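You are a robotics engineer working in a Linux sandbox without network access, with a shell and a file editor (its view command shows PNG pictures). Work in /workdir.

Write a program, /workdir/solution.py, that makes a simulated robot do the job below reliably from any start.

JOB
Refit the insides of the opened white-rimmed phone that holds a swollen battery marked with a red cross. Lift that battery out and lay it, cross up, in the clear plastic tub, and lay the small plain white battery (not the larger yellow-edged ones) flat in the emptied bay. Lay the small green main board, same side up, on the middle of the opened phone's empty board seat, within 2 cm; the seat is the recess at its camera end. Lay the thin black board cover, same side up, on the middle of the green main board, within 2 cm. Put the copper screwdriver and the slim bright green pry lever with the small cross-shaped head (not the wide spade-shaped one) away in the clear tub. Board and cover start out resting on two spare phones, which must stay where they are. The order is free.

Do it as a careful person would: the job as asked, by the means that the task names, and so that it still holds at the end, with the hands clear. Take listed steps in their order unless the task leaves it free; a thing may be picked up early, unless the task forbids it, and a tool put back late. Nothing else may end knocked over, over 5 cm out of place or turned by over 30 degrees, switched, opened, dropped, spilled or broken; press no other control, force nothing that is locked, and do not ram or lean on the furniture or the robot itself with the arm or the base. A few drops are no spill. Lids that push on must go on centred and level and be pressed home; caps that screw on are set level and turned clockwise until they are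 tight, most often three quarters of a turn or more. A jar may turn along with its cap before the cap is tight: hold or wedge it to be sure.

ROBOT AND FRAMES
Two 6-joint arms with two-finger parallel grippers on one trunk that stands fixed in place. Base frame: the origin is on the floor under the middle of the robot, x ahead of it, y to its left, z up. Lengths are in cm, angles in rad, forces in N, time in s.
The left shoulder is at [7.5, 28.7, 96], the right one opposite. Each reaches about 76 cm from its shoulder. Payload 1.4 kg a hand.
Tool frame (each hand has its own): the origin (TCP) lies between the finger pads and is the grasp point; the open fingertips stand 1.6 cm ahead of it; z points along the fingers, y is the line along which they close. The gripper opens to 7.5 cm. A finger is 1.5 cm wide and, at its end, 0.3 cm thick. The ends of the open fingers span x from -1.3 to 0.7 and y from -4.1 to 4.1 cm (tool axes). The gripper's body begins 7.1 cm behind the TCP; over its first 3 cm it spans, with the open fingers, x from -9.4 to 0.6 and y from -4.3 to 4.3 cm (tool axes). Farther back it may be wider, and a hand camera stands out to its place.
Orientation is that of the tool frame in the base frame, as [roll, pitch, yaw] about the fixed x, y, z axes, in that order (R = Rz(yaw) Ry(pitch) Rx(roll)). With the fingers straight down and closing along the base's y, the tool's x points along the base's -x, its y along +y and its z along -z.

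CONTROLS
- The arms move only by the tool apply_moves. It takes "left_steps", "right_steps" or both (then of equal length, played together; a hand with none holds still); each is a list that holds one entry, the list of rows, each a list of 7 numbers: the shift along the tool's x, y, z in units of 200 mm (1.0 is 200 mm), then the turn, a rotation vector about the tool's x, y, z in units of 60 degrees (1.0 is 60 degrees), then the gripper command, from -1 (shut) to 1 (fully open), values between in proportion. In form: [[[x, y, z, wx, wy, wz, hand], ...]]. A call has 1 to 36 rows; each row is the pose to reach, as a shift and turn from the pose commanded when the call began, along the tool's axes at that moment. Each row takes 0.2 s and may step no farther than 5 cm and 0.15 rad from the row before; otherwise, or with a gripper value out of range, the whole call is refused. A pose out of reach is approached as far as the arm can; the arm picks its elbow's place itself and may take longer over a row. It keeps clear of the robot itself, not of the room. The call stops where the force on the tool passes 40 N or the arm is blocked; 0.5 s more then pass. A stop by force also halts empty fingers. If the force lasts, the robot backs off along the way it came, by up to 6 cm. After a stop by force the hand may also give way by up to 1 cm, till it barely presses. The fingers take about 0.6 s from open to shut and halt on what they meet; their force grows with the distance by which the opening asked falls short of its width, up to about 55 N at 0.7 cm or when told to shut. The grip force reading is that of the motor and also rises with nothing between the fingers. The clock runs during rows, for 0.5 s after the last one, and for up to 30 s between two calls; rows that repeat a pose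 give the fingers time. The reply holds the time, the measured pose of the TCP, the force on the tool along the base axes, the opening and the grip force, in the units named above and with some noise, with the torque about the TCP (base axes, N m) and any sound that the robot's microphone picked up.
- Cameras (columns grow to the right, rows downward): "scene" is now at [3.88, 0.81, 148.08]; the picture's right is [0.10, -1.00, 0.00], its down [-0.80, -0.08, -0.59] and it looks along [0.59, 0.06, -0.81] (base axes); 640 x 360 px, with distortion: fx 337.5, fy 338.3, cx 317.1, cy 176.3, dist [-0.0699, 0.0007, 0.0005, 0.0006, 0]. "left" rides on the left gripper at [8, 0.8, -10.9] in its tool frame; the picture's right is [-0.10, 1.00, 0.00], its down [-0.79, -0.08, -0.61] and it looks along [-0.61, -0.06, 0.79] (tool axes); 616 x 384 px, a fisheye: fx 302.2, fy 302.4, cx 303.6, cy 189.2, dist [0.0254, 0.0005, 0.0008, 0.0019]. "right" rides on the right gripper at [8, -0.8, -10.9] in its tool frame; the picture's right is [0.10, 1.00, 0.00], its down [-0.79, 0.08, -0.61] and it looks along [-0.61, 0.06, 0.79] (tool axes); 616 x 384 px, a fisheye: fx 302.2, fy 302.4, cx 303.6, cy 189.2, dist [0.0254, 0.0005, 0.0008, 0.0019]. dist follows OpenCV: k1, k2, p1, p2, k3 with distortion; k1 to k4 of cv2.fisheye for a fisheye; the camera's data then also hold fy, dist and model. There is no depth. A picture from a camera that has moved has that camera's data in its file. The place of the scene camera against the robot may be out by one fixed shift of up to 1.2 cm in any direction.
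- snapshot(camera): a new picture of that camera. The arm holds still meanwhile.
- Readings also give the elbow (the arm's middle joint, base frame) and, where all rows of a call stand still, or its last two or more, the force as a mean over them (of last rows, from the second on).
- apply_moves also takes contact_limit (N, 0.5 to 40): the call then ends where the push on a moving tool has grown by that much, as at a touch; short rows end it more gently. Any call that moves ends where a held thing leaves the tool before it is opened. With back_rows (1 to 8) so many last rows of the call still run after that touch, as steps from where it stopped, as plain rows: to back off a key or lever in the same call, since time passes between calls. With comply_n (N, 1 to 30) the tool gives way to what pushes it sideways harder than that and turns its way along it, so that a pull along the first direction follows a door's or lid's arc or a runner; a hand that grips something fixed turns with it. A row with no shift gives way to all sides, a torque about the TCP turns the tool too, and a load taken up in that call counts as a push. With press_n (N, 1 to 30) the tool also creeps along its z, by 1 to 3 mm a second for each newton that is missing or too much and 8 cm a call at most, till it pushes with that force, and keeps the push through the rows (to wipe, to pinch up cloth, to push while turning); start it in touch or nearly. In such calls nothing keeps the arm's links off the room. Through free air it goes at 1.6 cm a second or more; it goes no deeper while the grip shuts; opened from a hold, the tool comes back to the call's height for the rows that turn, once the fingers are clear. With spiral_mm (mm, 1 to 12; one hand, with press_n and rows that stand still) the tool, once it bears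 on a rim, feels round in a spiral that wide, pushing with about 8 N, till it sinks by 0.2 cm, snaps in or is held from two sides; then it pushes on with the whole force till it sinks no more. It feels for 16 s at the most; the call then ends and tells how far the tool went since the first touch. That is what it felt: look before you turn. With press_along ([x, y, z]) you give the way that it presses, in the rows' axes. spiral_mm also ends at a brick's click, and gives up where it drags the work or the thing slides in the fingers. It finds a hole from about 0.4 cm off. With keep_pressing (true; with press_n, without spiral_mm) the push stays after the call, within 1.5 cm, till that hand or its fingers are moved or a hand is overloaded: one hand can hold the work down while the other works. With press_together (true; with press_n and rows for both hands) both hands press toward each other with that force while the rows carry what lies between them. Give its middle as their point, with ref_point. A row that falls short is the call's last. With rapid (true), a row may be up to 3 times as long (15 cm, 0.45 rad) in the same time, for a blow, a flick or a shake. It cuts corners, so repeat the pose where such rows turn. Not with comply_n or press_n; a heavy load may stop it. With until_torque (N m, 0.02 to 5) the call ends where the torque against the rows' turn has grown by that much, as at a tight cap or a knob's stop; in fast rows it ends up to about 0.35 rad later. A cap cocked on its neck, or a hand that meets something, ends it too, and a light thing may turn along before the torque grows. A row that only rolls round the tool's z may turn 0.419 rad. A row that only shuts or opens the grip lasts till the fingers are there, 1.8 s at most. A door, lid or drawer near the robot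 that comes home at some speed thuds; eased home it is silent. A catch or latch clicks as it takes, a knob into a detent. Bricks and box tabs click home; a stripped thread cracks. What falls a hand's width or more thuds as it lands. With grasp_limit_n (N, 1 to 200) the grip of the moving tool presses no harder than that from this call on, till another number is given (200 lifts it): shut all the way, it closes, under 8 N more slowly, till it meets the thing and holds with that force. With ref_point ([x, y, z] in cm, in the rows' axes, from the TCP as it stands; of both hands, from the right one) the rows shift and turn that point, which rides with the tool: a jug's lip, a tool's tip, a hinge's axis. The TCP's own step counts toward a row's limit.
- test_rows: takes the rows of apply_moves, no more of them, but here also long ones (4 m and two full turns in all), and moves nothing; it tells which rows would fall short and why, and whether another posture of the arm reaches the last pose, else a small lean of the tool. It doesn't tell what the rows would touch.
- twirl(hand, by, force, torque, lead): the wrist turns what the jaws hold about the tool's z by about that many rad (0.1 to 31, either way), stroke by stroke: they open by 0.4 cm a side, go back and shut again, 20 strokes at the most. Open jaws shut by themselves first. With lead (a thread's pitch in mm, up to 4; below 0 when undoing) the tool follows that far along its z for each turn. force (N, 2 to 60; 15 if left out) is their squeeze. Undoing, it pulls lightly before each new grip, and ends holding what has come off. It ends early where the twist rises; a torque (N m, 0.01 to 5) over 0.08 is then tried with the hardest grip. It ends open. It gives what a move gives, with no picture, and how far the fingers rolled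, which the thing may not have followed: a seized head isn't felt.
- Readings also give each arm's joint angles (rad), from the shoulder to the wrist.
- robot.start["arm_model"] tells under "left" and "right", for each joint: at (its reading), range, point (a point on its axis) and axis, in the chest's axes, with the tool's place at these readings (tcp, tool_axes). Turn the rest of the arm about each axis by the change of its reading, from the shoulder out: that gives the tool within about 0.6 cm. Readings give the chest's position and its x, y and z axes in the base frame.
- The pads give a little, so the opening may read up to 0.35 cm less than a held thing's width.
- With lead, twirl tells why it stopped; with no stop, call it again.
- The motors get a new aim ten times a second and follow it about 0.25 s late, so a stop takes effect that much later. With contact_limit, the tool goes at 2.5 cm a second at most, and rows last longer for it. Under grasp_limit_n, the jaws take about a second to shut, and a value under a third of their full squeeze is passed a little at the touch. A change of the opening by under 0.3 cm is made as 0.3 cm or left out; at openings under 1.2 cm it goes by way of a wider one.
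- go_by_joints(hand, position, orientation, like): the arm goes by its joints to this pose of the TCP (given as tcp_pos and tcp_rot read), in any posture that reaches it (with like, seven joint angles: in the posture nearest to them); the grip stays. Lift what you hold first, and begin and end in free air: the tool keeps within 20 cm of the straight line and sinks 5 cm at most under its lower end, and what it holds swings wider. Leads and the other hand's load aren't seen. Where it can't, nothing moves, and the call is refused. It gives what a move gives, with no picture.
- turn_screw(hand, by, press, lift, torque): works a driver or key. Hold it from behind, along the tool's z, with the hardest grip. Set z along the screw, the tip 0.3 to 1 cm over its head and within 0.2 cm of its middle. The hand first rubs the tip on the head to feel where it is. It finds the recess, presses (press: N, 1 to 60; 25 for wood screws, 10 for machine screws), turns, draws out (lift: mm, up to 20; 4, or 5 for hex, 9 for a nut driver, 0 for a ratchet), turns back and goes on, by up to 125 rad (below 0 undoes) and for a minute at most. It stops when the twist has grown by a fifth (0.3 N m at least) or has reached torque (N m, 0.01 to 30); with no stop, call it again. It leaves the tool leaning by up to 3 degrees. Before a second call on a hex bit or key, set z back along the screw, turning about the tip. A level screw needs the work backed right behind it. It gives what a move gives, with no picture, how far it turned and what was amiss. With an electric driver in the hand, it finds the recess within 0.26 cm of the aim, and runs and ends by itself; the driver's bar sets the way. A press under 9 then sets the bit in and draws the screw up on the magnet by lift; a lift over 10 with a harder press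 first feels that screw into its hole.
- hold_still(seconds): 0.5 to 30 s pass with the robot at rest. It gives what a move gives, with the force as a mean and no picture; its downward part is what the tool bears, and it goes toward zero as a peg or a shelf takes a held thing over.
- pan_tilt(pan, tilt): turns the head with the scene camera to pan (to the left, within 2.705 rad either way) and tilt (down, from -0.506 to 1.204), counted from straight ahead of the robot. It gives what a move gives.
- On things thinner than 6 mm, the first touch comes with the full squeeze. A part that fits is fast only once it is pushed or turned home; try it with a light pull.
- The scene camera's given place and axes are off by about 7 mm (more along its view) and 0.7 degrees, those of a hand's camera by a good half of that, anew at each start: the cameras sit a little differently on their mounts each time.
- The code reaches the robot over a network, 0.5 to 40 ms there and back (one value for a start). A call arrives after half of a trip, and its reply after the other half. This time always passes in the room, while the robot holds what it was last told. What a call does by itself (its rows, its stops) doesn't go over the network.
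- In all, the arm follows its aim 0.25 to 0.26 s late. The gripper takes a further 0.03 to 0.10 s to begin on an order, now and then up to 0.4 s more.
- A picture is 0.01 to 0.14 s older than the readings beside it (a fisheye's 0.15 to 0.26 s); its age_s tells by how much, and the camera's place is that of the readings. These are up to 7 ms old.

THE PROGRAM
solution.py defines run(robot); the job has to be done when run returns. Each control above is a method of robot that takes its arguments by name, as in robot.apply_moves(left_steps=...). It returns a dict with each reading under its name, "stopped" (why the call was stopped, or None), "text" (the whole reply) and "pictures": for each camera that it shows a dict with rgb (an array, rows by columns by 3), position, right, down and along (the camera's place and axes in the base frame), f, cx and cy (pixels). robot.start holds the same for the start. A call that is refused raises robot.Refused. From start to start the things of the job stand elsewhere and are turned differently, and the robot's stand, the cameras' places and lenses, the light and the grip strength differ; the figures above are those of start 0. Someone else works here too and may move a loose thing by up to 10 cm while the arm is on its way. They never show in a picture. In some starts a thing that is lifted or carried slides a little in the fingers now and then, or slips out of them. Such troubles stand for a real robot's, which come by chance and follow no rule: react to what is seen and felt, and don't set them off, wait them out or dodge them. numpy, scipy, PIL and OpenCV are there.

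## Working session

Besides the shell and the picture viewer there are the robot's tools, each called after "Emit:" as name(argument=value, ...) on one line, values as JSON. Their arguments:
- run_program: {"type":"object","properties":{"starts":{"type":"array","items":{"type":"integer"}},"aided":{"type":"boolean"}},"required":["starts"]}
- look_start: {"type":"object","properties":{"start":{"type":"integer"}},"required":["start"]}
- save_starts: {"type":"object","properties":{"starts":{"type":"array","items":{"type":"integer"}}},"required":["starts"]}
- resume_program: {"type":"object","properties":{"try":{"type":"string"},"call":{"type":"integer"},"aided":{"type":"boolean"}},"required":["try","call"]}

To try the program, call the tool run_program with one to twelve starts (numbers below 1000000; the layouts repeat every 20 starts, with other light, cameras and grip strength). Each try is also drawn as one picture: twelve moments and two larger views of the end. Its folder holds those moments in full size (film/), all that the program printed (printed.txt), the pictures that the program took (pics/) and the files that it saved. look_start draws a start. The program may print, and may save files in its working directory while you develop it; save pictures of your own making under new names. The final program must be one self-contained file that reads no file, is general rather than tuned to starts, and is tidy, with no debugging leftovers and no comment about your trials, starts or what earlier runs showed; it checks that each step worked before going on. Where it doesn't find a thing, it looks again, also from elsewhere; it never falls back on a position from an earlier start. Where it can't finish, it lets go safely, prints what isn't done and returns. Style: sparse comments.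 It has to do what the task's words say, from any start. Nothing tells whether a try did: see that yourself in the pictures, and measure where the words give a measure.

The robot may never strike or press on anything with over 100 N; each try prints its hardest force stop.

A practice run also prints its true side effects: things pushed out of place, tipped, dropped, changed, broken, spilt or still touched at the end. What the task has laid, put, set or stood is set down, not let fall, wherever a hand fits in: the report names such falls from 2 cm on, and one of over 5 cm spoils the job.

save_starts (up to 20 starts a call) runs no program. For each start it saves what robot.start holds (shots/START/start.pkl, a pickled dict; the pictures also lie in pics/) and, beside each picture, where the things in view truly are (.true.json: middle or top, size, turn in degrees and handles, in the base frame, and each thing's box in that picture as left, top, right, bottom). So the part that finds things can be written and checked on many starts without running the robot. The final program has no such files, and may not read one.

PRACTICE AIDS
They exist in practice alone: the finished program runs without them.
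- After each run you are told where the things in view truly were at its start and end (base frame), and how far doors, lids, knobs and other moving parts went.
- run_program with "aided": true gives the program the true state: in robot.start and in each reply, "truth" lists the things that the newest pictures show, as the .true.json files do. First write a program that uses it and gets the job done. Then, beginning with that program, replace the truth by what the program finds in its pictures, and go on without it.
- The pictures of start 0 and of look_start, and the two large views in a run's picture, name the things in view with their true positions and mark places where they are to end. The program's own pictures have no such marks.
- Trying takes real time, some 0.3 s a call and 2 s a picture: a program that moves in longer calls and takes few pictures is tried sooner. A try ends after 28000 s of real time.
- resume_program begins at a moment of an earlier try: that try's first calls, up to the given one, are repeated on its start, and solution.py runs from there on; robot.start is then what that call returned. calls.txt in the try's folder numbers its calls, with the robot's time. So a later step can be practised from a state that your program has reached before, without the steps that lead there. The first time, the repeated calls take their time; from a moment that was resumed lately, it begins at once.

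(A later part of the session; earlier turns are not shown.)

Emit:
run_program(starts=[0,2,3,5,9,12,13,14], aided=true)

```text
start 0: the program ran to its end; ended at 1071 s after 494 calls; force stops 0; side effects: phone small was pushed out of place; picture: runs/012_start0/film.png
truly, at the start (base frame, cm): screwdriver middle [50.6, -10.0, 76.5], turned -92.0 degrees; parts tub middle [63.7, -17.9, 78.0], turned 90.0 degrees; pry lever middle [48.0, -14.0, 76.2], turned 0.0 degrees; swollen battery middle [54.3, -0.1, 76.8], turned -90.0 degrees; parts tub top [63.7, -17.9, 76.4], turned 90.0 degrees; spare battery middle [52.4, -31.5, 76.2], turned 4.0 degrees; battery bay top [54.1, -0.1, 76.4], turned -90.0 degrees; main board middle [65.7, 10.5, 77.1], turned -153.0 degrees; board cover seat top [60.4, 0.0, 76.5], turned -90.0 degrees; board cover middle [51.0, 14.0, 77.1], turned -90.0 degrees; speaker module middle [49.7, 0.0, 76.6], turned -90.0 degrees; phone middle [51.0, 14.0, 76.5], turned 0.0 degrees; opened phone middle [56.0, 0.0, 76.4], turned -90.0 degrees; small phone frame middle [63.1, -17.6, 77.4], turned -177.0 degrees; small phone frame middle [64.6, -17.7, 76.7], turned 178.0 degrees
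truly, at the end (base frame, cm): screwdriver middle [50.6, -10.0, 76.5], turned -92.0 degrees; parts tub middle [63.7, -17.9, 78.0], turned 90.0 degrees; pry lever middle [48.0, -14.0, 76.2], turned 0.0 degrees; swollen battery middle [64.2, -17.9, 78.1], turned -89.0 degrees; parts tub top [63.7, -17.9, 76.4], turned 90.0 degrees; spare battery middle [67.3, 10.7, 76.6], turned -53.0 degrees; battery bay top [66.9, 10.8, 76.4], turned -53.0 degrees; main board middle [63.8, 18.8, 77.1], turned -142.0 degrees; board cover seat top [71.9, 14.6, 76.5], turned -53.0 degrees; board cover middle [51.0, 14.0, 77.1], turned -90.0 degrees
truly, parts that move: swivel cap turns from 0 (shut) to 360 (open) degrees: 0 at the start, 0 to 0 on the way, 0 at the end; tweezer leg turns from 0 (shut) to 3 (open) degrees: -0 at the start, -0 to -0 on the way, -0 at the end; power key slides from 0 (shut) to 1 (open) mm: -0 at the start, -0 to -0 on the way, -0 at the end
screwdriver: no hand can take the screwdriver to its place
screwdriver: no hand can take the screwdriver to its place
screwdriver: no hand can take the screwdriver to its place
screwdriver: no hand can take the screwdriver to its place
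screwdriver: no hand can take the screwdriver to its place
screwdriver: no hand can take the screwdriver to its place
screwdriver: no hand can take the screwdriver to its place
screwdriver: no hand can take the screwdriver to its place
pry lever: no hand can take the pry lever to its place
pry lever: no hand can take the pry lever to its place
pry lever: no hand can take the pry lever to its place
pry lever: no hand can take the pry lever to its place
pry lever: no hand can take the pry lever to its place
pry lever: no hand can take the pry lever to its place
pry lever: no hand can take the pry lever to its place
pry lever: no hand can take the pry lever to its place
white battery: the phone is not where it was
white battery: the white battery is not where it was
white battery: no hand can take the white battery to its place
white battery: no hand can take the white battery to its place
white battery: no hand can take the white battery to its place
main board: no hand can take the main board to its place
main board: no hand can take the main board to its place
main board: no hand can take the main board to its place
main board: no hand can take the main board to its place
main board: no hand can take the main board to its place
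main board: no hand can take the main board to its place
main board: no hand can take the main board to its place
main board: no hand can take the main board to its place
Not done: screwdriver, pry lever, white battery, main board, board cover

start 2: the program ran to its end; ended at 364 s after 242 calls; force stops 1, the hardest at 40 N; side effects: battery doesn't lie flat; picture: runs/012_start2/film.png
truly, at the start (base frame, cm): screwdriver middle [35.6, -10.0, 76.5], turned -92.0 degrees; parts tub middle [44.9, -26.0, 78.0], turned 102.0 degrees; pry lever middle [33.0, -14.0, 76.2], turned 0.0 degrees; swollen battery middle [39.3, -0.1, 76.8], turned -90.0 degrees; parts tub top [44.9, -26.0, 76.4], turned 102.0 degrees; spare battery middle [29.2, -36.1, 76.2], turned 60.0 degrees; battery bay top [39.1, -0.1, 76.4], turned -90.0 degrees; main board middle [50.4, 9.8, 77.1], turned 150.0 degrees; board cover seat top [45.4, 0.0, 76.5], turned -90.0 degrees; board cover middle [36.0, 14.0, 77.1], turned -90.0 degrees; speaker module middle [34.7, 0.0, 76.6], turned -90.0 degrees; small phone frame middle [44.2, -25.8, 77.4], turned -165.0 degrees; swivel cap middle [29.7, -10.0, 77.0], turned to 0.0 degrees (shut 0.0, open 360.0); phone middle [36.0, 14.0, 76.5], turned 0.0 degrees; small phone frame middle [45.7, -25.6, 76.7], turned -170.0 degrees; opened phone middle [41.0, 0.0, 76.4], turned -90.0 degrees
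truly, at the end (base frame, cm): parts tub middle [45.0, -26.0, 78.0], turned 102.0 degrees; pry lever middle [41.0, -26.5, 77.6], turned -174.0 degrees; swollen battery middle [45.0, -25.9, 78.3], turned 10.0 degrees; parts tub top [45.0, -26.0, 76.4], turned 102.0 degrees; spare battery middle [37.9, 0.8, 76.6], turned -87.0 degrees; battery bay top [37.9, 0.9, 76.4], turned -87.0 degrees; board cover seat top [44.1, 1.3, 76.5], turned -87.0 degrees; board cover middle [44.1, 1.3, 76.6], turned -87.0 degrees; small phone frame middle [44.4, -26.4, 77.5], turned -165.0 degrees; small phone frame middle [46.6, -25.5, 77.1], turned -168.0 degrees; phone middle [36.0, 14.0, 76.5], turned 0.0 degrees; screw dish middle [56.5, -42.5, 76.7], turned -90.0 degrees
truly, parts that move: swivel cap turns from 0 (shut) to 360 (open) degrees: 0 at the start, -0.8 to 0.4 on the way, -0.8 at the end; tweezer leg turns from 0 (shut) to 3 (open) degrees: -0 at the start, -0 to -0 on the way, -0 at the end; power key slides from 0 (shut) to 1 (open) mm: -0 at the start, -0 to -0 on the way, -0 at the end
pry lever: the right arm stopped short: stopped in row 5 (right hand): the force on the tool passed its limit at 40 N (the readings are from after the stop); the commanded pose is now the measured one
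All six things are in place.

start 3: the program ran to its end; ended at 359 s after 235 calls; force stops 0; side effects: battery doesn't lie flat; picture: runs/012_start3/film.png
truly, at the start (base frame, cm): screwdriver middle [45.6, -10.0, 76.5], turned -92.0 degrees; parts tub middle [58.0, -16.0, 78.0], turned -90.0 degrees; pry lever middle [43.0, -14.0, 76.2], turned 0.0 degrees; swollen battery middle [49.3, -0.1, 76.8], turned -90.0 degrees; parts tub top [58.0, -16.0, 76.4], turned -90.0 degrees; spare battery middle [44.4, -27.0, 76.2], turned 90.0 degrees; battery bay top [49.1, -0.1, 76.4], turned -90.0 degrees; main board middle [59.3, 15.8, 77.1], turned 165.0 degrees; board cover seat top [55.4, 0.0, 76.5], turned -90.0 degrees; board cover middle [46.0, 14.0, 77.1], turned -90.0 degrees; phone middle [46.0, 14.0, 76.5], turned 0.0 degrees; speaker module middle [44.7, 0.0, 76.6], turned -90.0 degrees; opened phone middle [51.0, 0.0, 76.4], turned -90.0 degrees; small phone frame middle [57.1, -16.2, 76.7], turned -2.0 degrees; small phone frame middle [58.6, -16.3, 77.4], turned 3.0 degrees; small phone middle [60.0, 13.0, 76.5], turned 0.0 degrees
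truly, at the end (base frame, cm): screwdriver middle [45.5, -9.6, 76.3], turned -97.0 degrees; parts tub middle [58.0, -16.0, 78.0], turned -90.0 degrees; pry lever middle [54.8, -15.9, 77.3], turned 179.0 degrees; swollen battery middle [58.4, -16.1, 78.1], turned -90.0 degrees; parts tub top [58.0, -16.0, 76.4], turned -90.0 degrees; spare battery middle [45.5, -10.3, 76.8], turned -137.0 degrees; battery bay top [49.0, 0.0, 76.4], turned -89.0 degrees; board cover seat top [55.3, 0.2, 76.5], turned -89.0 degrees; board cover middle [55.4, 0.1, 76.6], turned -90.0 degrees; phone middle [46.0, 14.0, 76.5], turned 0.0 degrees
truly, parts that move: swivel cap turns from 0 (shut) to 360 (open) degrees: 0 at the start, -0.1 to 0.2 on the way, 0.2 at the end; tweezer leg turns from 0 (shut) to 3 (open) degrees: -0 at the start, -0 to -0 on the way, -0 at the end; power key slides from 0 (shut) to 1 (open) mm: -0 at the start, -0 to -0 on the way, -0 at the end
white battery: the white battery is not where it was
white battery: the white battery is not where it was
white battery: the white battery is not where it was
white battery: the white battery is not where it was
white battery: the white battery did not come up
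white battery: the white battery is not where it was
white battery: the white battery is not where it was
Not done: white battery

start 5: the program ran to its end; ended at 339 s after 229 calls; force stops 0; side effects: none; picture: runs/012_start5/film.png
truly, at the start (base frame, cm): screwdriver middle [45.6, -10.0, 76.5], turned -92.0 degrees; parts tub middle [58.0, -16.0, 78.0], turned -90.0 degrees; pry lever middle [43.0, -14.0, 76.2], turned 0.0 degrees; swollen battery middle [49.3, -0.1, 76.8], turned -90.0 degrees; parts tub top [58.0, -16.0, 76.4], turned -90.0 degrees; spare battery middle [45.8, -25.2, 76.2], turned 155.0 degrees; battery bay top [49.1, -0.1, 76.4], turned -90.0 degrees; main board middle [60.8, 11.0, 77.1], turned 71.0 degrees; board cover seat top [55.4, 0.0, 76.5], turned -90.0 degrees; board cover middle [46.0, 14.0, 77.1], turned -90.0 degrees; speaker module middle [44.7, 0.0, 76.6], turned -90.0 degrees; phone middle [46.0, 14.0, 76.5], turned 0.0 degrees; opened phone middle [51.0, 0.0, 76.4], turned -90.0 degrees; small phone frame middle [57.1, -16.2, 76.7], turned -2.0 degrees; small phone frame middle [58.6, -16.3, 77.4], turned 3.0 degrees; small phone middle [60.0, 13.0, 76.5], turned 0.0 degrees
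truly, at the end (base frame, cm): screwdriver middle [54.2, -16.0, 77.4], turned 1.0 degrees; parts tub middle [58.0, -16.0, 78.0], turned -90.0 degrees; pry lever middle [54.7, -15.9, 77.9], turned 179.0 degrees; swollen battery middle [58.5, -16.0, 78.1], turned -90.0 degrees; parts tub top [58.0, -16.0, 76.4], turned -90.0 degrees; spare battery middle [49.1, 0.0, 76.7], turned -90.0 degrees; battery bay top [49.2, 0.0, 76.4], turned -90.0 degrees; board cover seat top [55.5, 0.1, 76.5], turned -90.0 degrees; board cover middle [55.5, 0.2, 76.6], turned -90.0 degrees; swivel cap middle [54.3, -22.0, 77.4], turned to 0.1 degrees (shut 0.0, open 360.0); phone middle [46.1, 13.9, 76.5], turned 0.0 degrees
truly, parts that move: swivel cap turns from 0 (shut) to 360 (open) degrees: 0 at the start, 0 to 0.1 on the way, 0.1 at the end; tweezer leg turns from 0 (shut) to 3 (open) degrees: -0 at the start, -0 to -0 on the way, -0 at the end; power key slides from 0 (shut) to 1 (open) mm: -0 at the start, -0 to -0 on the way, -0 at the end
screwdriver: the screwdriver is not where it was
All six things are in place.

start 9: the program ran to its end; ended at 854 s after 543 calls; force stops 1, the hardest at 40 N; side effects: parts tub was pushed out of place; battery doesn't lie flat; picture: runs/012_start9/film.png
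truly, at the start (base frame, cm): screwdriver middle [40.6, 0.0, 76.5], turned -92.0 degrees; parts tub middle [53.0, -6.0, 78.0], turned -90.0 degrees; pry lever middle [38.0, -4.0, 76.2], turned 0.0 degrees; swollen battery middle [44.4, 9.9, 76.8], turned -90.0 degrees; parts tub top [53.0, -6.0, 76.4], turned -90.0 degrees; spare battery middle [39.5, -18.9, 76.2], turned -129.0 degrees; battery bay top [44.1, 9.9, 76.4], turned -90.0 degrees; main board middle [55.1, 25.3, 77.1], turned 146.0 degrees; board cover seat top [50.4, 10.0, 76.5], turned -90.0 degrees; board cover middle [41.0, 24.0, 77.1], turned -90.0 degrees; speaker module middle [39.7, 10.0, 76.6], turned -90.0 degrees; phone middle [41.0, 24.0, 76.5], turned 0.0 degrees; swivel cap middle [34.7, 0.0, 77.0], turned to 0.0 degrees (shut 0.0, open 360.0); opened phone middle [46.0, 10.0, 76.4], turned -90.0 degrees; small phone middle [55.0, 23.0, 76.5], turned 0.0 degrees; small phone frame middle [52.1, -6.2, 76.7], turned -2.0 degrees
truly, at the end (base frame, cm): screwdriver middle [43.4, -15.4, 77.4], turned -18.0 degrees; parts tub middle [46.8, -17.5, 78.0], turned -110.0 degrees; pry lever middle [44.1, -16.0, 77.4], turned 162.0 degrees; swollen battery middle [47.2, -17.3, 78.1], turned -110.0 degrees; parts tub top [46.8, -17.5, 76.4], turned -110.0 degrees; spare battery middle [61.3, 32.4, 77.8], turned -55.0 degrees; battery bay top [61.2, 32.5, 77.4], turned -56.0 degrees; main board middle [59.4, 29.7, 77.0], turned 162.0 degrees; board cover seat top [66.3, 36.2, 77.4], turned -56.0 degrees; board cover middle [40.9, 24.9, 77.1], turned -86.0 degrees; phone middle [40.9, 25.0, 76.5], turned 4.0 degrees; power key middle [43.9, 27.2, 76.5], slid to -0.0 (shut 0.0, open 0.1); small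 phone frame middle [46.1, -17.1, 76.7], turned -23.0 degrees; small phone frame middle [47.9, -17.9, 77.4], turned -18.0 degrees; speaker module middle [57.4, 30.2, 77.7], turned -56.0 degrees
truly, parts that move: swivel cap turns from 0 (shut) to 360 (open) degrees: 0 at the start, -0.2 to 0 on the way, -0.1 at the end; power key slides from 0 (shut) to 1 (open) mm: -0 at the start, -0 to -0 on the way, -0 at the end; tweezer leg turns from 0 (shut) to 3 (open) degrees: -0 at the start, -0 to -0 on the way, -0 at the end; temperature dial turns from 0 (shut) to 120 (open) degrees: 0 at the start, 0 to 0 on the way, 0 at the end; warming plate switch turns from -12 (shut) to 12 (open) degrees: -12 at the start, -12 to -12 on the way, -12 at the end; wallet flap turns from 178 (shut) to 0 (open) degrees: 0 at the start, 0 to 0 on the way, 0 at the end
white battery: the white battery is not where it was
white battery: the white battery is not where it was
white battery: the white battery is not where it was
white battery: the white battery is nowhere to be seen
main board: the main board is not where it was
main board: the main board is nowhere to be seen
Not done: white battery, main board, board cover

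start 12: the program ran to its end; ended at 329 s after 224 calls; force stops 0; side effects: none; picture: runs/012_start12/film.png
truly, at the start (base frame, cm): screwdriver middle [30.6, -5.0, 76.5], turned -92.0 degrees; parts tub middle [43.0, -11.0, 78.0], turned -90.0 degrees; pry lever middle [28.0, -9.0, 76.2], turned 0.0 degrees; swollen battery middle [34.4, 4.9, 76.8], turned -90.0 degrees; parts tub top [43.0, -11.0, 76.4], turned -90.0 degrees; spare battery middle [38.8, -25.7, 76.2], turned 84.0 degrees; battery bay top [34.1, 4.9, 76.4], turned -90.0 degrees; main board middle [45.9, 15.6, 77.1], turned 165.0 degrees; board cover seat top [40.4, 5.0, 76.5], turned -90.0 degrees; board cover middle [31.0, 19.0, 77.1], turned -90.0 degrees; speaker module middle [29.7, 5.0, 76.6], turned -90.0 degrees; swivel cap middle [24.7, -5.0, 77.0], turned to 0.0 degrees (shut 0.0, open 360.0); small phone frame middle [42.1, -11.2, 76.7], turned -2.0 degrees; small phone frame middle [43.6, -11.3, 77.4], turned 3.0 degrees; opened phone middle [36.0, 5.0, 76.4], turned -90.0 degrees; phone middle [31.0, 19.0, 76.5], turned 0.0 degrees
truly, at the end (base frame, cm): screwdriver middle [47.8, -10.4, 76.8], turned -180.0 degrees; parts tub middle [43.2, -11.0, 78.0], turned -90.0 degrees; pry lever middle [46.8, -10.9, 77.9], turned -179.0 degrees; swollen battery middle [43.3, -10.8, 78.1], turned -1.0 degrees; parts tub top [43.2, -11.0, 76.4], turned -90.0 degrees; spare battery middle [34.1, 5.0, 76.6], turned -90.0 degrees; battery bay top [34.0, 5.1, 76.4], turned -90.0 degrees; board cover seat top [40.3, 5.2, 76.5], turned -90.0 degrees; board cover middle [40.3, 5.2, 76.6], turned -89.0 degrees; power key middle [34.1, 21.0, 76.5], slid to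 -0.0 (shut 0.0, open 0.1); phone middle [31.0, 19.0, 76.5], turned 0.0 degrees; screw dish middle [51.5, -37.5, 76.7], turned -90.0 degrees; small phone middle [45.0, 18.0, 76.5], turned 0.0 degrees; tiny screw middle [29.4, 8.2, 76.6], turned -90.0 degrees; temperature dial middle [61.3, -47.8, 79.0], turned to 0.0 degrees (shut 0.0, open 120.0); small phone frame middle [41.7, -11.3, 76.7], turned 0.0 degrees
truly, parts that move: swivel cap turns from 0 (shut) to 360 (open) degrees: 0 at the start, -2 to 0.1 on the way, 0.1 at the end; temperature dial turns from 0 (shut) to 120 (open) degrees: 0 at the start, 0 to 0 on the way, 0 at the end; wallet flap turns from 178 (shut) to 0 (open) degrees: 0 at the start, 0 to 0 on the way, 0 at the end; tweezer leg turns from 0 (shut) to 3 (open) degrees: -0 at the start, -0 to -0 on the way, -0 at the end; power key slides from 0 (shut) to 1 (open) mm: -0 at the start, -0 to -0 on the way, -0 at the end
All six things are in place.

start 13: the program ran to its end; ended at 690 s after 450 calls; force stops 0; side effects: swollen battery was let fall 2 cm into its place; picture: runs/012_start13/film.png
truly, at the start (base frame, cm): screwdriver middle [35.6, -20.0, 76.5], turned -92.0 degrees; parts tub middle [48.0, -26.0, 78.0], turned -90.0 degrees; pry lever middle [33.0, -24.0, 76.2], turned 0.0 degrees; swollen battery middle [39.3, -10.1, 76.8], turned -90.0 degrees; parts tub top [48.0, -26.0, 76.4], turned -90.0 degrees; spare battery middle [33.6, -36.9, 76.2], turned -160.0 degrees; battery bay top [39.1, -10.1, 76.4], turned -90.0 degrees; main board middle [50.7, -0.1, 77.1], turned -155.0 degrees; board cover seat top [45.4, -10.0, 76.5], turned -90.0 degrees; board cover middle [36.0, 4.0,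 77.1], turned -90.0 degrees; phone middle [36.0, 4.0, 76.5], turned 0.0 degrees; speaker module middle [34.7, -10.0, 76.6], turned -90.0 degrees; swivel cap middle [29.7, -20.0, 77.0], turned to 0.0 degrees (shut 0.0, open 360.0); opened phone middle [41.0, -10.0, 76.4], turned -90.0 degrees; small phone middle [50.0, 3.0, 76.5], turned 0.0 degrees; small phone frame middle [47.1, -26.2, 76.7], turned -2.0 degrees
truly, at the end (base frame, cm): parts tub middle [48.1, -26.0, 78.0], turned -90.0 degrees; pry lever middle [44.8, -25.7, 77.3], turned 179.0 degrees; swollen battery middle [47.5, -24.9, 78.1], turned -4.0 degrees; parts tub top [48.1, -26.0, 76.4], turned -90.0 degrees; spare battery middle [46.5, -1.1, 77.7], turned -81.0 degrees; battery bay top [47.0, -0.8, 77.4], turned -81.0 degrees; main board middle [52.2, 2.1, 77.1], turned -159.0 degrees; board cover seat top [53.2, 0.4, 77.9], turned -81.0 degrees; board cover middle [36.0, 4.0, 77.1], turned -90.0 degrees; small phone frame middle [46.9, -26.3, 76.7], turned -2.0 degrees; small phone frame middle [49.5, -26.0, 77.4], turned 0.0 degrees; screw dish middle [56.5, -52.5, 76.7], turned -90.0 degrees
truly, parts that move: swivel cap turns from 0 (shut) to 360 (open) degrees: 0 at the start, -0.1 to 2.6 on the way, -0.1 at the end; power key slides from 0 (shut) to 1 (open) mm: -0 at the start, -0 to -0 on the way, -0 at the end; temperature dial turns from 0 (shut) to 120 (open) degrees: 0 at the start, 0 to 0 on the way, 0 at the end; warming plate switch turns from -12 (shut) to 12 (open) degrees: -12 at the start, -12 to -12 on the way, -12 at the end; tweezer leg turns from 0 (shut) to 3 (open) degrees: -0 at the start, -0 to -0 on the way, -0 at the end; charger switch turns from -12 (shut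) to 12 (open) degrees: -12 at the start, -12 to -12 on the way, -12 at the end; wallet flap turns from 178 (shut) to 0 (open) degrees: 0 at the start, 0 to 0 on the way, 0 at the end
swollen battery: the right arm stopped short: stopped in row 27 (right hand): the held thing left the tool; the commanded pose is now the measured one
white battery: the right arm stopped short: stopped in row 17 (right hand): the held thing left the tool; the commanded pose is now the measured one
white battery: the white battery is not where it was
white battery: the phone is not where it was
white battery: the phone is not where it was
white battery: the phone is not where it was
white battery: the phone is nowhere to be seen
main board: the main board is not where it was
main board: the main board is nowhere to be seen
Not done: white battery, main board, board cover

start 14: the program ran to its end; ended at 508 s after 277 calls; force stops 0; side effects: parts tub was pushed out of place; picture: runs/012_start14/film.png
truly, at the start (base frame, cm): screwdriver middle [45.6, -20.0, 76.5], turned -92.0 degrees; parts tub middle [58.0, -26.0, 78.0], turned -90.0 degrees; pry lever middle [43.0, -24.0, 76.2], turned 0.0 degrees; swollen battery middle [49.3, -10.1, 76.8], turned -90.0 degrees; parts tub top [58.0, -26.0, 76.4], turned -90.0 degrees; spare battery middle [49.8, -41.6, 76.2], turned -168.0 degrees; battery bay top [49.1, -10.1, 76.4], turned -90.0 degrees; main board middle [60.0, -0.4, 77.1], turned 63.0 degrees; board cover seat top [55.4, -10.0, 76.5], turned -90.0 degrees; board cover middle [46.0, 4.0, 77.1], turned -90.0 degrees; phone middle [46.0, 4.0, 76.5], turned 0.0 degrees; speaker module middle [44.7, -10.0, 76.6], turned -90.0 degrees; opened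 phone middle [51.0, -10.0, 76.4], turned -90.0 degrees; small phone frame middle [57.1, -26.2, 76.7], turned -2.0 degrees; small phone frame middle [58.6, -26.3, 77.4], turned 3.0 degrees; small phone middle [60.0, 3.0, 76.5], turned 0.0 degrees
truly, at the end (base frame, cm): screwdriver middle [54.0, -52.5, 77.4], turned 52.0 degrees; parts tub middle [56.7, -50.2, 78.0], turned -40.0 degrees; pry lever middle [53.9, -52.5, 78.0], turned -130.0 degrees; swollen battery middle [56.6, -49.6, 78.1], turned -40.0 degrees; parts tub top [56.7, -50.2, 76.4], turned -40.0 degrees; spare battery middle [58.8, -31.3, 76.6], turned -172.0 degrees; battery bay top [58.5, -31.3, 76.4], turned -172.0 degrees; main board middle [59.4, -37.5, 76.4], turned 8.0 degrees; board cover seat top [59.5, -37.5, 76.5], turned -172.0 degrees; board cover middle [46.0, 4.0, 77.1], turned -90.0 degrees; small phone frame middle [56.1, -50.6, 76.7], turned 48.0 degrees; small phone frame middle [57.3, -49.4, 77.4], turned 53.0 degrees; swivel cap middle [58.7, -56.2, 77.4], turned to 0.1 degrees (shut 0.0, open 360.0)
truly, parts that move: swivel cap turns from 0 (shut) to 360 (open) degrees: 0 at the start, -0.8 to 0.1 on the way, 0.1 at the end; tweezer leg turns from 0 (shut) to 3 (open) degrees: -0 at the start, -0 to -0 on the way, -0 at the end; temperature dial turns from 0 (shut) to 120 (open) degrees: 0 at the start, 0 to 0 on the way, 0 at the end
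screwdriver: the screwdriver is not where it was
main board: the phone is not where it was
board cover: no hand can take the board cover to its place
board cover: no hand can take the board cover to its place
board cover: no hand can take the board cover to its place
board cover: no hand can take the board cover to its place
board cover: no hand can take the board cover to its place
board cover: no hand can take the board cover to its place
board cover: no hand can take the board cover to its place
board cover: no hand can take the board cover to its place
Not done: board cover
```

```bash
cd /workdir/dev; ls; wc -l src/*; cat src/10_geometry.py src/20_view.py
```

```text
ba0.py
ba1.py
build.sh
cam0.py
e1.py
ed.py
exp1.py
exp2.py
exp3.py
exp_base.py
fing.pkl
fing.py
fr.py
fr2.py
fr3.py
fr4.py
kin.py
lib.py
o0
o1
pics.py
show.py
src
t.py
t2.py
t3.py
tab.py
v8.pkl
wrap.py
  108 src/10_geometry.py
  187 src/20_view.py
  359 src/30_shapes.py
  251 src/40_arm.py
  183 src/50_bench.py
  318 src/60_job.py
 1406 total
"""Refit an opened phone: swap its battery, lay in board and cover, stow two tools.

Lengths are in cm, angles in rad, forces in N.
"""
from collections import namedtuple
from contextlib import suppress
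from itertools import product

import cv2
import numpy as np
from scipy.spatial.transform import Rotation

TABLE = 76.0
UP = np.array([0.0, 0.0, 1.0])
SIDE = {"left": 1, "right": -1}
FULL_GAP = 7.5
# Midway between the two fingertip corners that face the hand camera (tool frame).
TIP = np.array([0.6, 0.0, 1.6])
# Tolerances of a hand's pose, in the order of miss().
FINE = np.array([0.07, 0.07, 0.15, 0.012, 0.02, 0.01])
CENTRED = np.array([0.3, 0.1, 0.3, 0.007, 0.02, 0.025])
ROUGH = np.array([0.3, 0.3, 0.4, 0.02, 0.03, 0.04])


class Failed(Exception):
    """A step did not work."""


class Lost(Failed):
    def __init__(self, name):
        super().__init__(f"the {name} is not where it was")
        self.thing = name


# ---------------------------------------------------------------- geometry

def rotation(vector):
    return cv2.Rodrigues(np.asarray(vector, float))[0]


def rotvec(matrix):
    return Rotation.from_matrix(matrix).as_rotvec()


def wrap(angle, period=2 * np.pi):
    return (angle + period / 2) % period - period / 2


def norm(vectors):
    return np.linalg.norm(vectors, axis=-1)


def squared(axes):
    """The rotation matrix nearest to these three axes."""
    u, _, v = np.linalg.svd(np.array(axes, float).T)
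    return u @ v


class Frame:
    """A rigid pose."""

    def __init__(self, p=(0, 0, 0), R=None):
        self.p = np.array(p, float)
        self.R = np.eye(3) if R is None else R

    def __matmul__(self, other):
        return Frame(self(other.p), self.R @ other.R)

    def __call__(self, points):
        return np.asarray(points, float) @ self.R.T + self.p

    def inverse(self):
        return Frame(-self.p @ self.R, self.R.T)

    def shifted(self, shift):
        return Frame(self.p + shift, self.R)

    def nudged(self, step):
        return Frame(self.p + step[:3], rotation(step[3:]) @ self.R)

    def step_to(self, other):
        return np.r_[other.p - self.p, rotvec(other.R @ self.R.T)]

    @property
    def yaw(self):
        return np.arctan2(self.R[1, 0] - self.R[0, 1], self.R[0, 0] + self.R[1, 1])

    @property
    def tilt(self):
        return np.arccos(np.clip(self.R[2, 2], -1, 1))


def lying(x, y, z, yaw=0.0):
    return Frame((x, y, z), rotation(UP * yaw))


def pointing(p, yaw, lean):
    """The hand with its fingers down, leaning away from its camera."""
    return Frame(p, rotation(UP * yaw) @ rotation((0, -lean, 0)) @ np.diag([-1.0, 1.0, -1.0]))


def miss(hand, goal):
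    """The fingertips' step to their goal, along and about the heading, the closing line and the vertical."""
    across = goal.R[:, 1] * (1, 1, 0)
    step = [goal(TIP) - hand(TIP), hand.step_to(goal)[3:]]
    return (step @ squared([np.cross(across, UP), across, UP])).ravel()


# ---------------------------------------------------------------- pictures

def blur(image, sigma):
    return cv2.GaussianBlur(image, (0, 0), sigma)


def sample(image, pixels, how=cv2.INTER_LINEAR):
    if pixels.ndim == 2:
        return sample(image, pixels[None], how)[0]
    return cv2.remap(image, pixels.astype(np.float32), None, how, borderMode=cv2.BORDER_REPLICATE)


class View:
    """A picture with its lens, the pose of its camera and the pixels that nothing hides."""

    def __init__(self, picture):
        self.rgb = np.asarray(picture["rgb"], np.float32)
        self.given = self.pose = Frame(picture["position"], squared([picture[k] for k in ("right", "down", "along")]))
        self.focal = np.array([picture["f"], picture.get("fy", picture["f"])])
        self.centre = np.array([picture["cx"], picture["cy"]])
        self.dist = np.asarray(picture.get("dist", np.zeros(5)), float)
        self.fisheye = picture.get("model") == "fisheye"
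        rows, cols = self.rgb.shape[:2]
        self.clear = np.zeros((rows, cols), np.uint8)
        self.clear[3:-3, 3:-3] = 1
        if self.fisheye:
            v, u = np.mgrid[:rows, :cols]
            self.clear[np.hypot(u - cols / 2, v - rows / 2) > 0.545 * cols] = 0

    def project(self, points, pose=None):
        pose = pose or self.pose
        x, y, z = np.moveaxis((points - pose.p) @ pose.R, -1, 0)
        z, k = np.maximum(z, 1e-3), self.dist
        if self.fisheye:
            r = np.hypot(x, y) + 1e-9
            t = np.arctan2(r, z)
            s = t * t
            gain = t * (1 + s * (k[0] + s * (k[1] + s * (k[2] + s * k[3])))) / r
            x, y = x * gain, y * gain
        else:
            x, y = x / z, y / z
            s = np.minimum(x * x + y * y, 3.0)
            gain = 1 + s * (k[0] + s * (k[1] + s * k[4]))
            x, y = (x * gain + 2 * k[2] * x * y + k[3] * (s + 2 * x * x),
                    y * gain + 2 * k[3] * x * y + k[2] * (s + 2 * y * y))
        return np.stack([x, y], -1) * self.focal + self.centre

    def shows(self, pixels):
        return sample(self.clear, pixels, cv2.INTER_NEAREST) > 0

    def outline(self, points, pose=None):
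        pixels = np.clip(self.project(points, pose), -2000, 2000)
        return cv2.convexHull(np.round(pixels).astype(np.int32))

    def without(self, solids, margin, pose=None):
        """The same view with what lies behind these convex solids counted as hidden."""
        view = object.__new__(View)
        view.__dict__.update(self.__dict__, clear=self.clear.copy())
        for points in solids:
            outline = self.outline(points, pose)
            cv2.fillConvexPoly(view.clear, outline, 0)
            cv2.polylines(view.clear, [outline], True, 0, 2 * margin + 1)
        return view


def plane_grid(low, high, cell, z):
    x, y = np.meshgrid(np.arange(low[0], high[0], cell), np.arange(low[1], high[1], cell), indexing="ij")
    return np.stack([x, y, np.full_like(x, z)], -1)


def ground_shift(points, camera, slope):
    """How a small camera motion moves what it sees on the table, measured along slope."""
    ray = points - camera.p
    pull = np.c_[slope, -(slope * ray[:, :2]).sum(1) / ray[:, 2]]
    return np.c_[pull, np.cross(ray, pull)]


class Cloth:
    """Finds the true pose of a hand camera by matching the table's pattern with the scene picture."""

    def __init__(self, view, middle):
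        self.view, self.middle = view, middle
        self.low, self.high = middle[:2] + (-12.5, -50), middle[:2] + (21, 52)

    @staticmethod
    def colours(view, pose, grid, cell):
        pixels = view.project(grid, pose)
        spread = 0.35 * cell * view.focal[0] / (pose.p[2] - TABLE) / 1.6
        return sample(blur(view.rgb, max(spread, 0.3)), pixels), view.shows(pixels)

    @staticmethod
    def pattern(rgb, mask, soft):
        """Band-passed hue, which shadows hardly change."""
        weight = mask.astype(np.float32)[..., None]

        def smooth(image, sigma):
            return blur(image * weight, sigma) / (blur(weight, sigma)[..., None] + 1e-4)

        r, g, b = cv2.split(smooth(rgb, soft))
        total = r + g + b + 40
        hue = cv2.merge([(r - g) / total, (g - b) / total, 30 / total])
        return hue - smooth(hue, 4.0)

    def window(self, pose, cell):
        reach = min(2.3 * (pose.p[2] - TABLE) + 6, 45)
        low, high = np.maximum(self.low, pose.p[:2] - reach), np.minimum(self.high, pose.p[:2] + reach)
        grid = plane_grid(low, np.maximum(high, low + 10), cell, TABLE)
        return grid, norm(grid[..., :2] - pose.p[:2]) < reach

    def rough_shift(self, view, pose, reach):
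        cell = 0.4
        grid, near = self.window(pose, cell)
        patterns = []
        for source, camera in ((view, pose), (self.view, self.view.pose)):
            rgb, mask = self.colours(source, camera, grid, cell)
            patterns.append(np.tanh(self.pattern(rgb, mask & near, 1.2) * 10) * (mask & near)[..., None])
        n = int(reach / cell)
        score = cv2.matchTemplate(np.pad(patterns[1], ((n, n), (n, n), (0, 0))), patterns[0], cv2.TM_CCORR)
        return pose.shifted(np.r_[(np.array(np.unravel_index(score.argmax(), score.shape)) - n) * cell, 0])

    def equations(self, view, pose, cell):
        """Normal equations in the steps of the hand and scene cameras, and how alike the two pictures are."""
        grid, near = self.window(pose, cell)
        seen, mask = self.colours(view, pose, grid, cell)
        known, known_mask = self.colours(self.view, self.view.pose, grid, cell)
        mask &= known_mask & near
        seen, known = self.pattern(seen, mask, np.hypot(1.1, 0.17 / cell)), self.pattern(known, mask, 1.1)
        inner = cv2.erode(mask.astype(np.uint8), np.ones((3, 3))) > 0
        power = [blur((a * b).sum(-1) * inner, 4.0) + 1e-6 for a, b in ((seen, seen), (known, known), (seen, known))]
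        alike = power[2] / np.sqrt(power[0] * power[1])
        seen = seen * np.clip(np.sqrt(power[1] / power[0]), 0.6, 1.6)[..., None]
        slope = np.stack(np.gradient((seen + known) / (2 * cell), axis=(0, 1)), -1)
        i, j, c = np.nonzero(inner[..., None] & (norm(slope) * cell > 0.012))
        if len(i) < 30:
            return np.zeros((12, 12)), np.zeros(12), 0.0
        error, slope, points = (seen - known)[i, j, c], slope[i, j, c], grid[i, j]
        noise = max(1.5 * np.median(abs(error)), 0.008)
        footprint = norm(points - pose.p) ** 2 / (pose.p[2] - TABLE) / view.focal[0]
        weight = np.clip(alike[i, j], 0.1, 1) ** 2 / (1 + (error / (2.5 * noise)) ** 2)
        weight /= 25 * noise ** 2 * (1 + (footprint / 0.3) ** 2)
        J = np.c_[ground_shift(points, pose, slope), -ground_shift(points, self.view.pose, slope)]
        return (J.T * weight) @ J, (J.T * weight) @ error, float(np.median(alike[i, j]))

    def locate(self, view, solids, guess, doubt):
        """Sets the view's pose and what is known of it, starting from a guess with covariance doubt."""
        prior = np.linalg.inv(doubt)
        view.pose, view.certainty, view.alike = guess, np.zeros((6, 6)), 0.0
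        for reach in (0, 6.0):
            pose = self.rough_shift(view, guess, reach) if reach else guess
            for cell, rounds in ((0.6, 6), (0.33, 5), (0.18, 4)):
                bare = view.without(solids, 3, pose)
                for _ in range(rounds):
                    H, b, alike = self.equations(bare, pose, cell)
                    step = np.linalg.solve(H[:6, :6] + prior, b[:6] + prior @ pose.step_to(guess))
                    pose = pose.nudged(step)
                    if norm(step[:3]) < 0.08 * cell:
                        break
            if alike > max(view.alike, 0.85):
                view.pose, view.certainty, view.alike = pose, H[:6, :6], alike
            if view.alike > 0.95:
                break
        view.doubt = np.linalg.inv(view.certainty + prior)

    def level(self, views, solids):
        """Corrects the tilt of the scene camera so that all pictures agree on a flat table."""
        middle = Frame(np.r_[(self.low + self.high) / 2, TABLE])
        for _ in range(3):
            scene = self.view.pose
            swing = np.array([np.r_[np.cross(axis, scene.p - middle.p), axis] for axis in np.eye(3)[:2]]).T
            A, parts = np.eye(2) / 0.01 ** 2, []
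            rhs = A @ scene.step_to(self.view.given)[3:5]
            for view in views:
                H, b, _ = self.equations(view.without(solids, 3), view.pose, 0.18)
                own, link = np.linalg.inv(H[:6, :6] + np.diag([1, 1, 1, 400, 400, 400])), H[:6, 6:] @ swing
                A += swing.T @ H[6:, 6:] @ swing - link.T @ own @ link
                rhs += swing.T @ b[6:] - link.T @ own @ b[:6]
                parts.append((own @ b[:6], own @ link))
            tilt = np.linalg.solve(A, rhs)
            self.view.pose = scene.nudged(swing @ tilt)
            for view, (free, tied) in zip(views, parts):
                view.pose = view.pose.nudged(free - tied @ tilt)

    def rescale(self, factor, centre):
        scene = self.view.pose
        self.view.pose = Frame(centre + factor * (scene.p - centre), scene.R)
```

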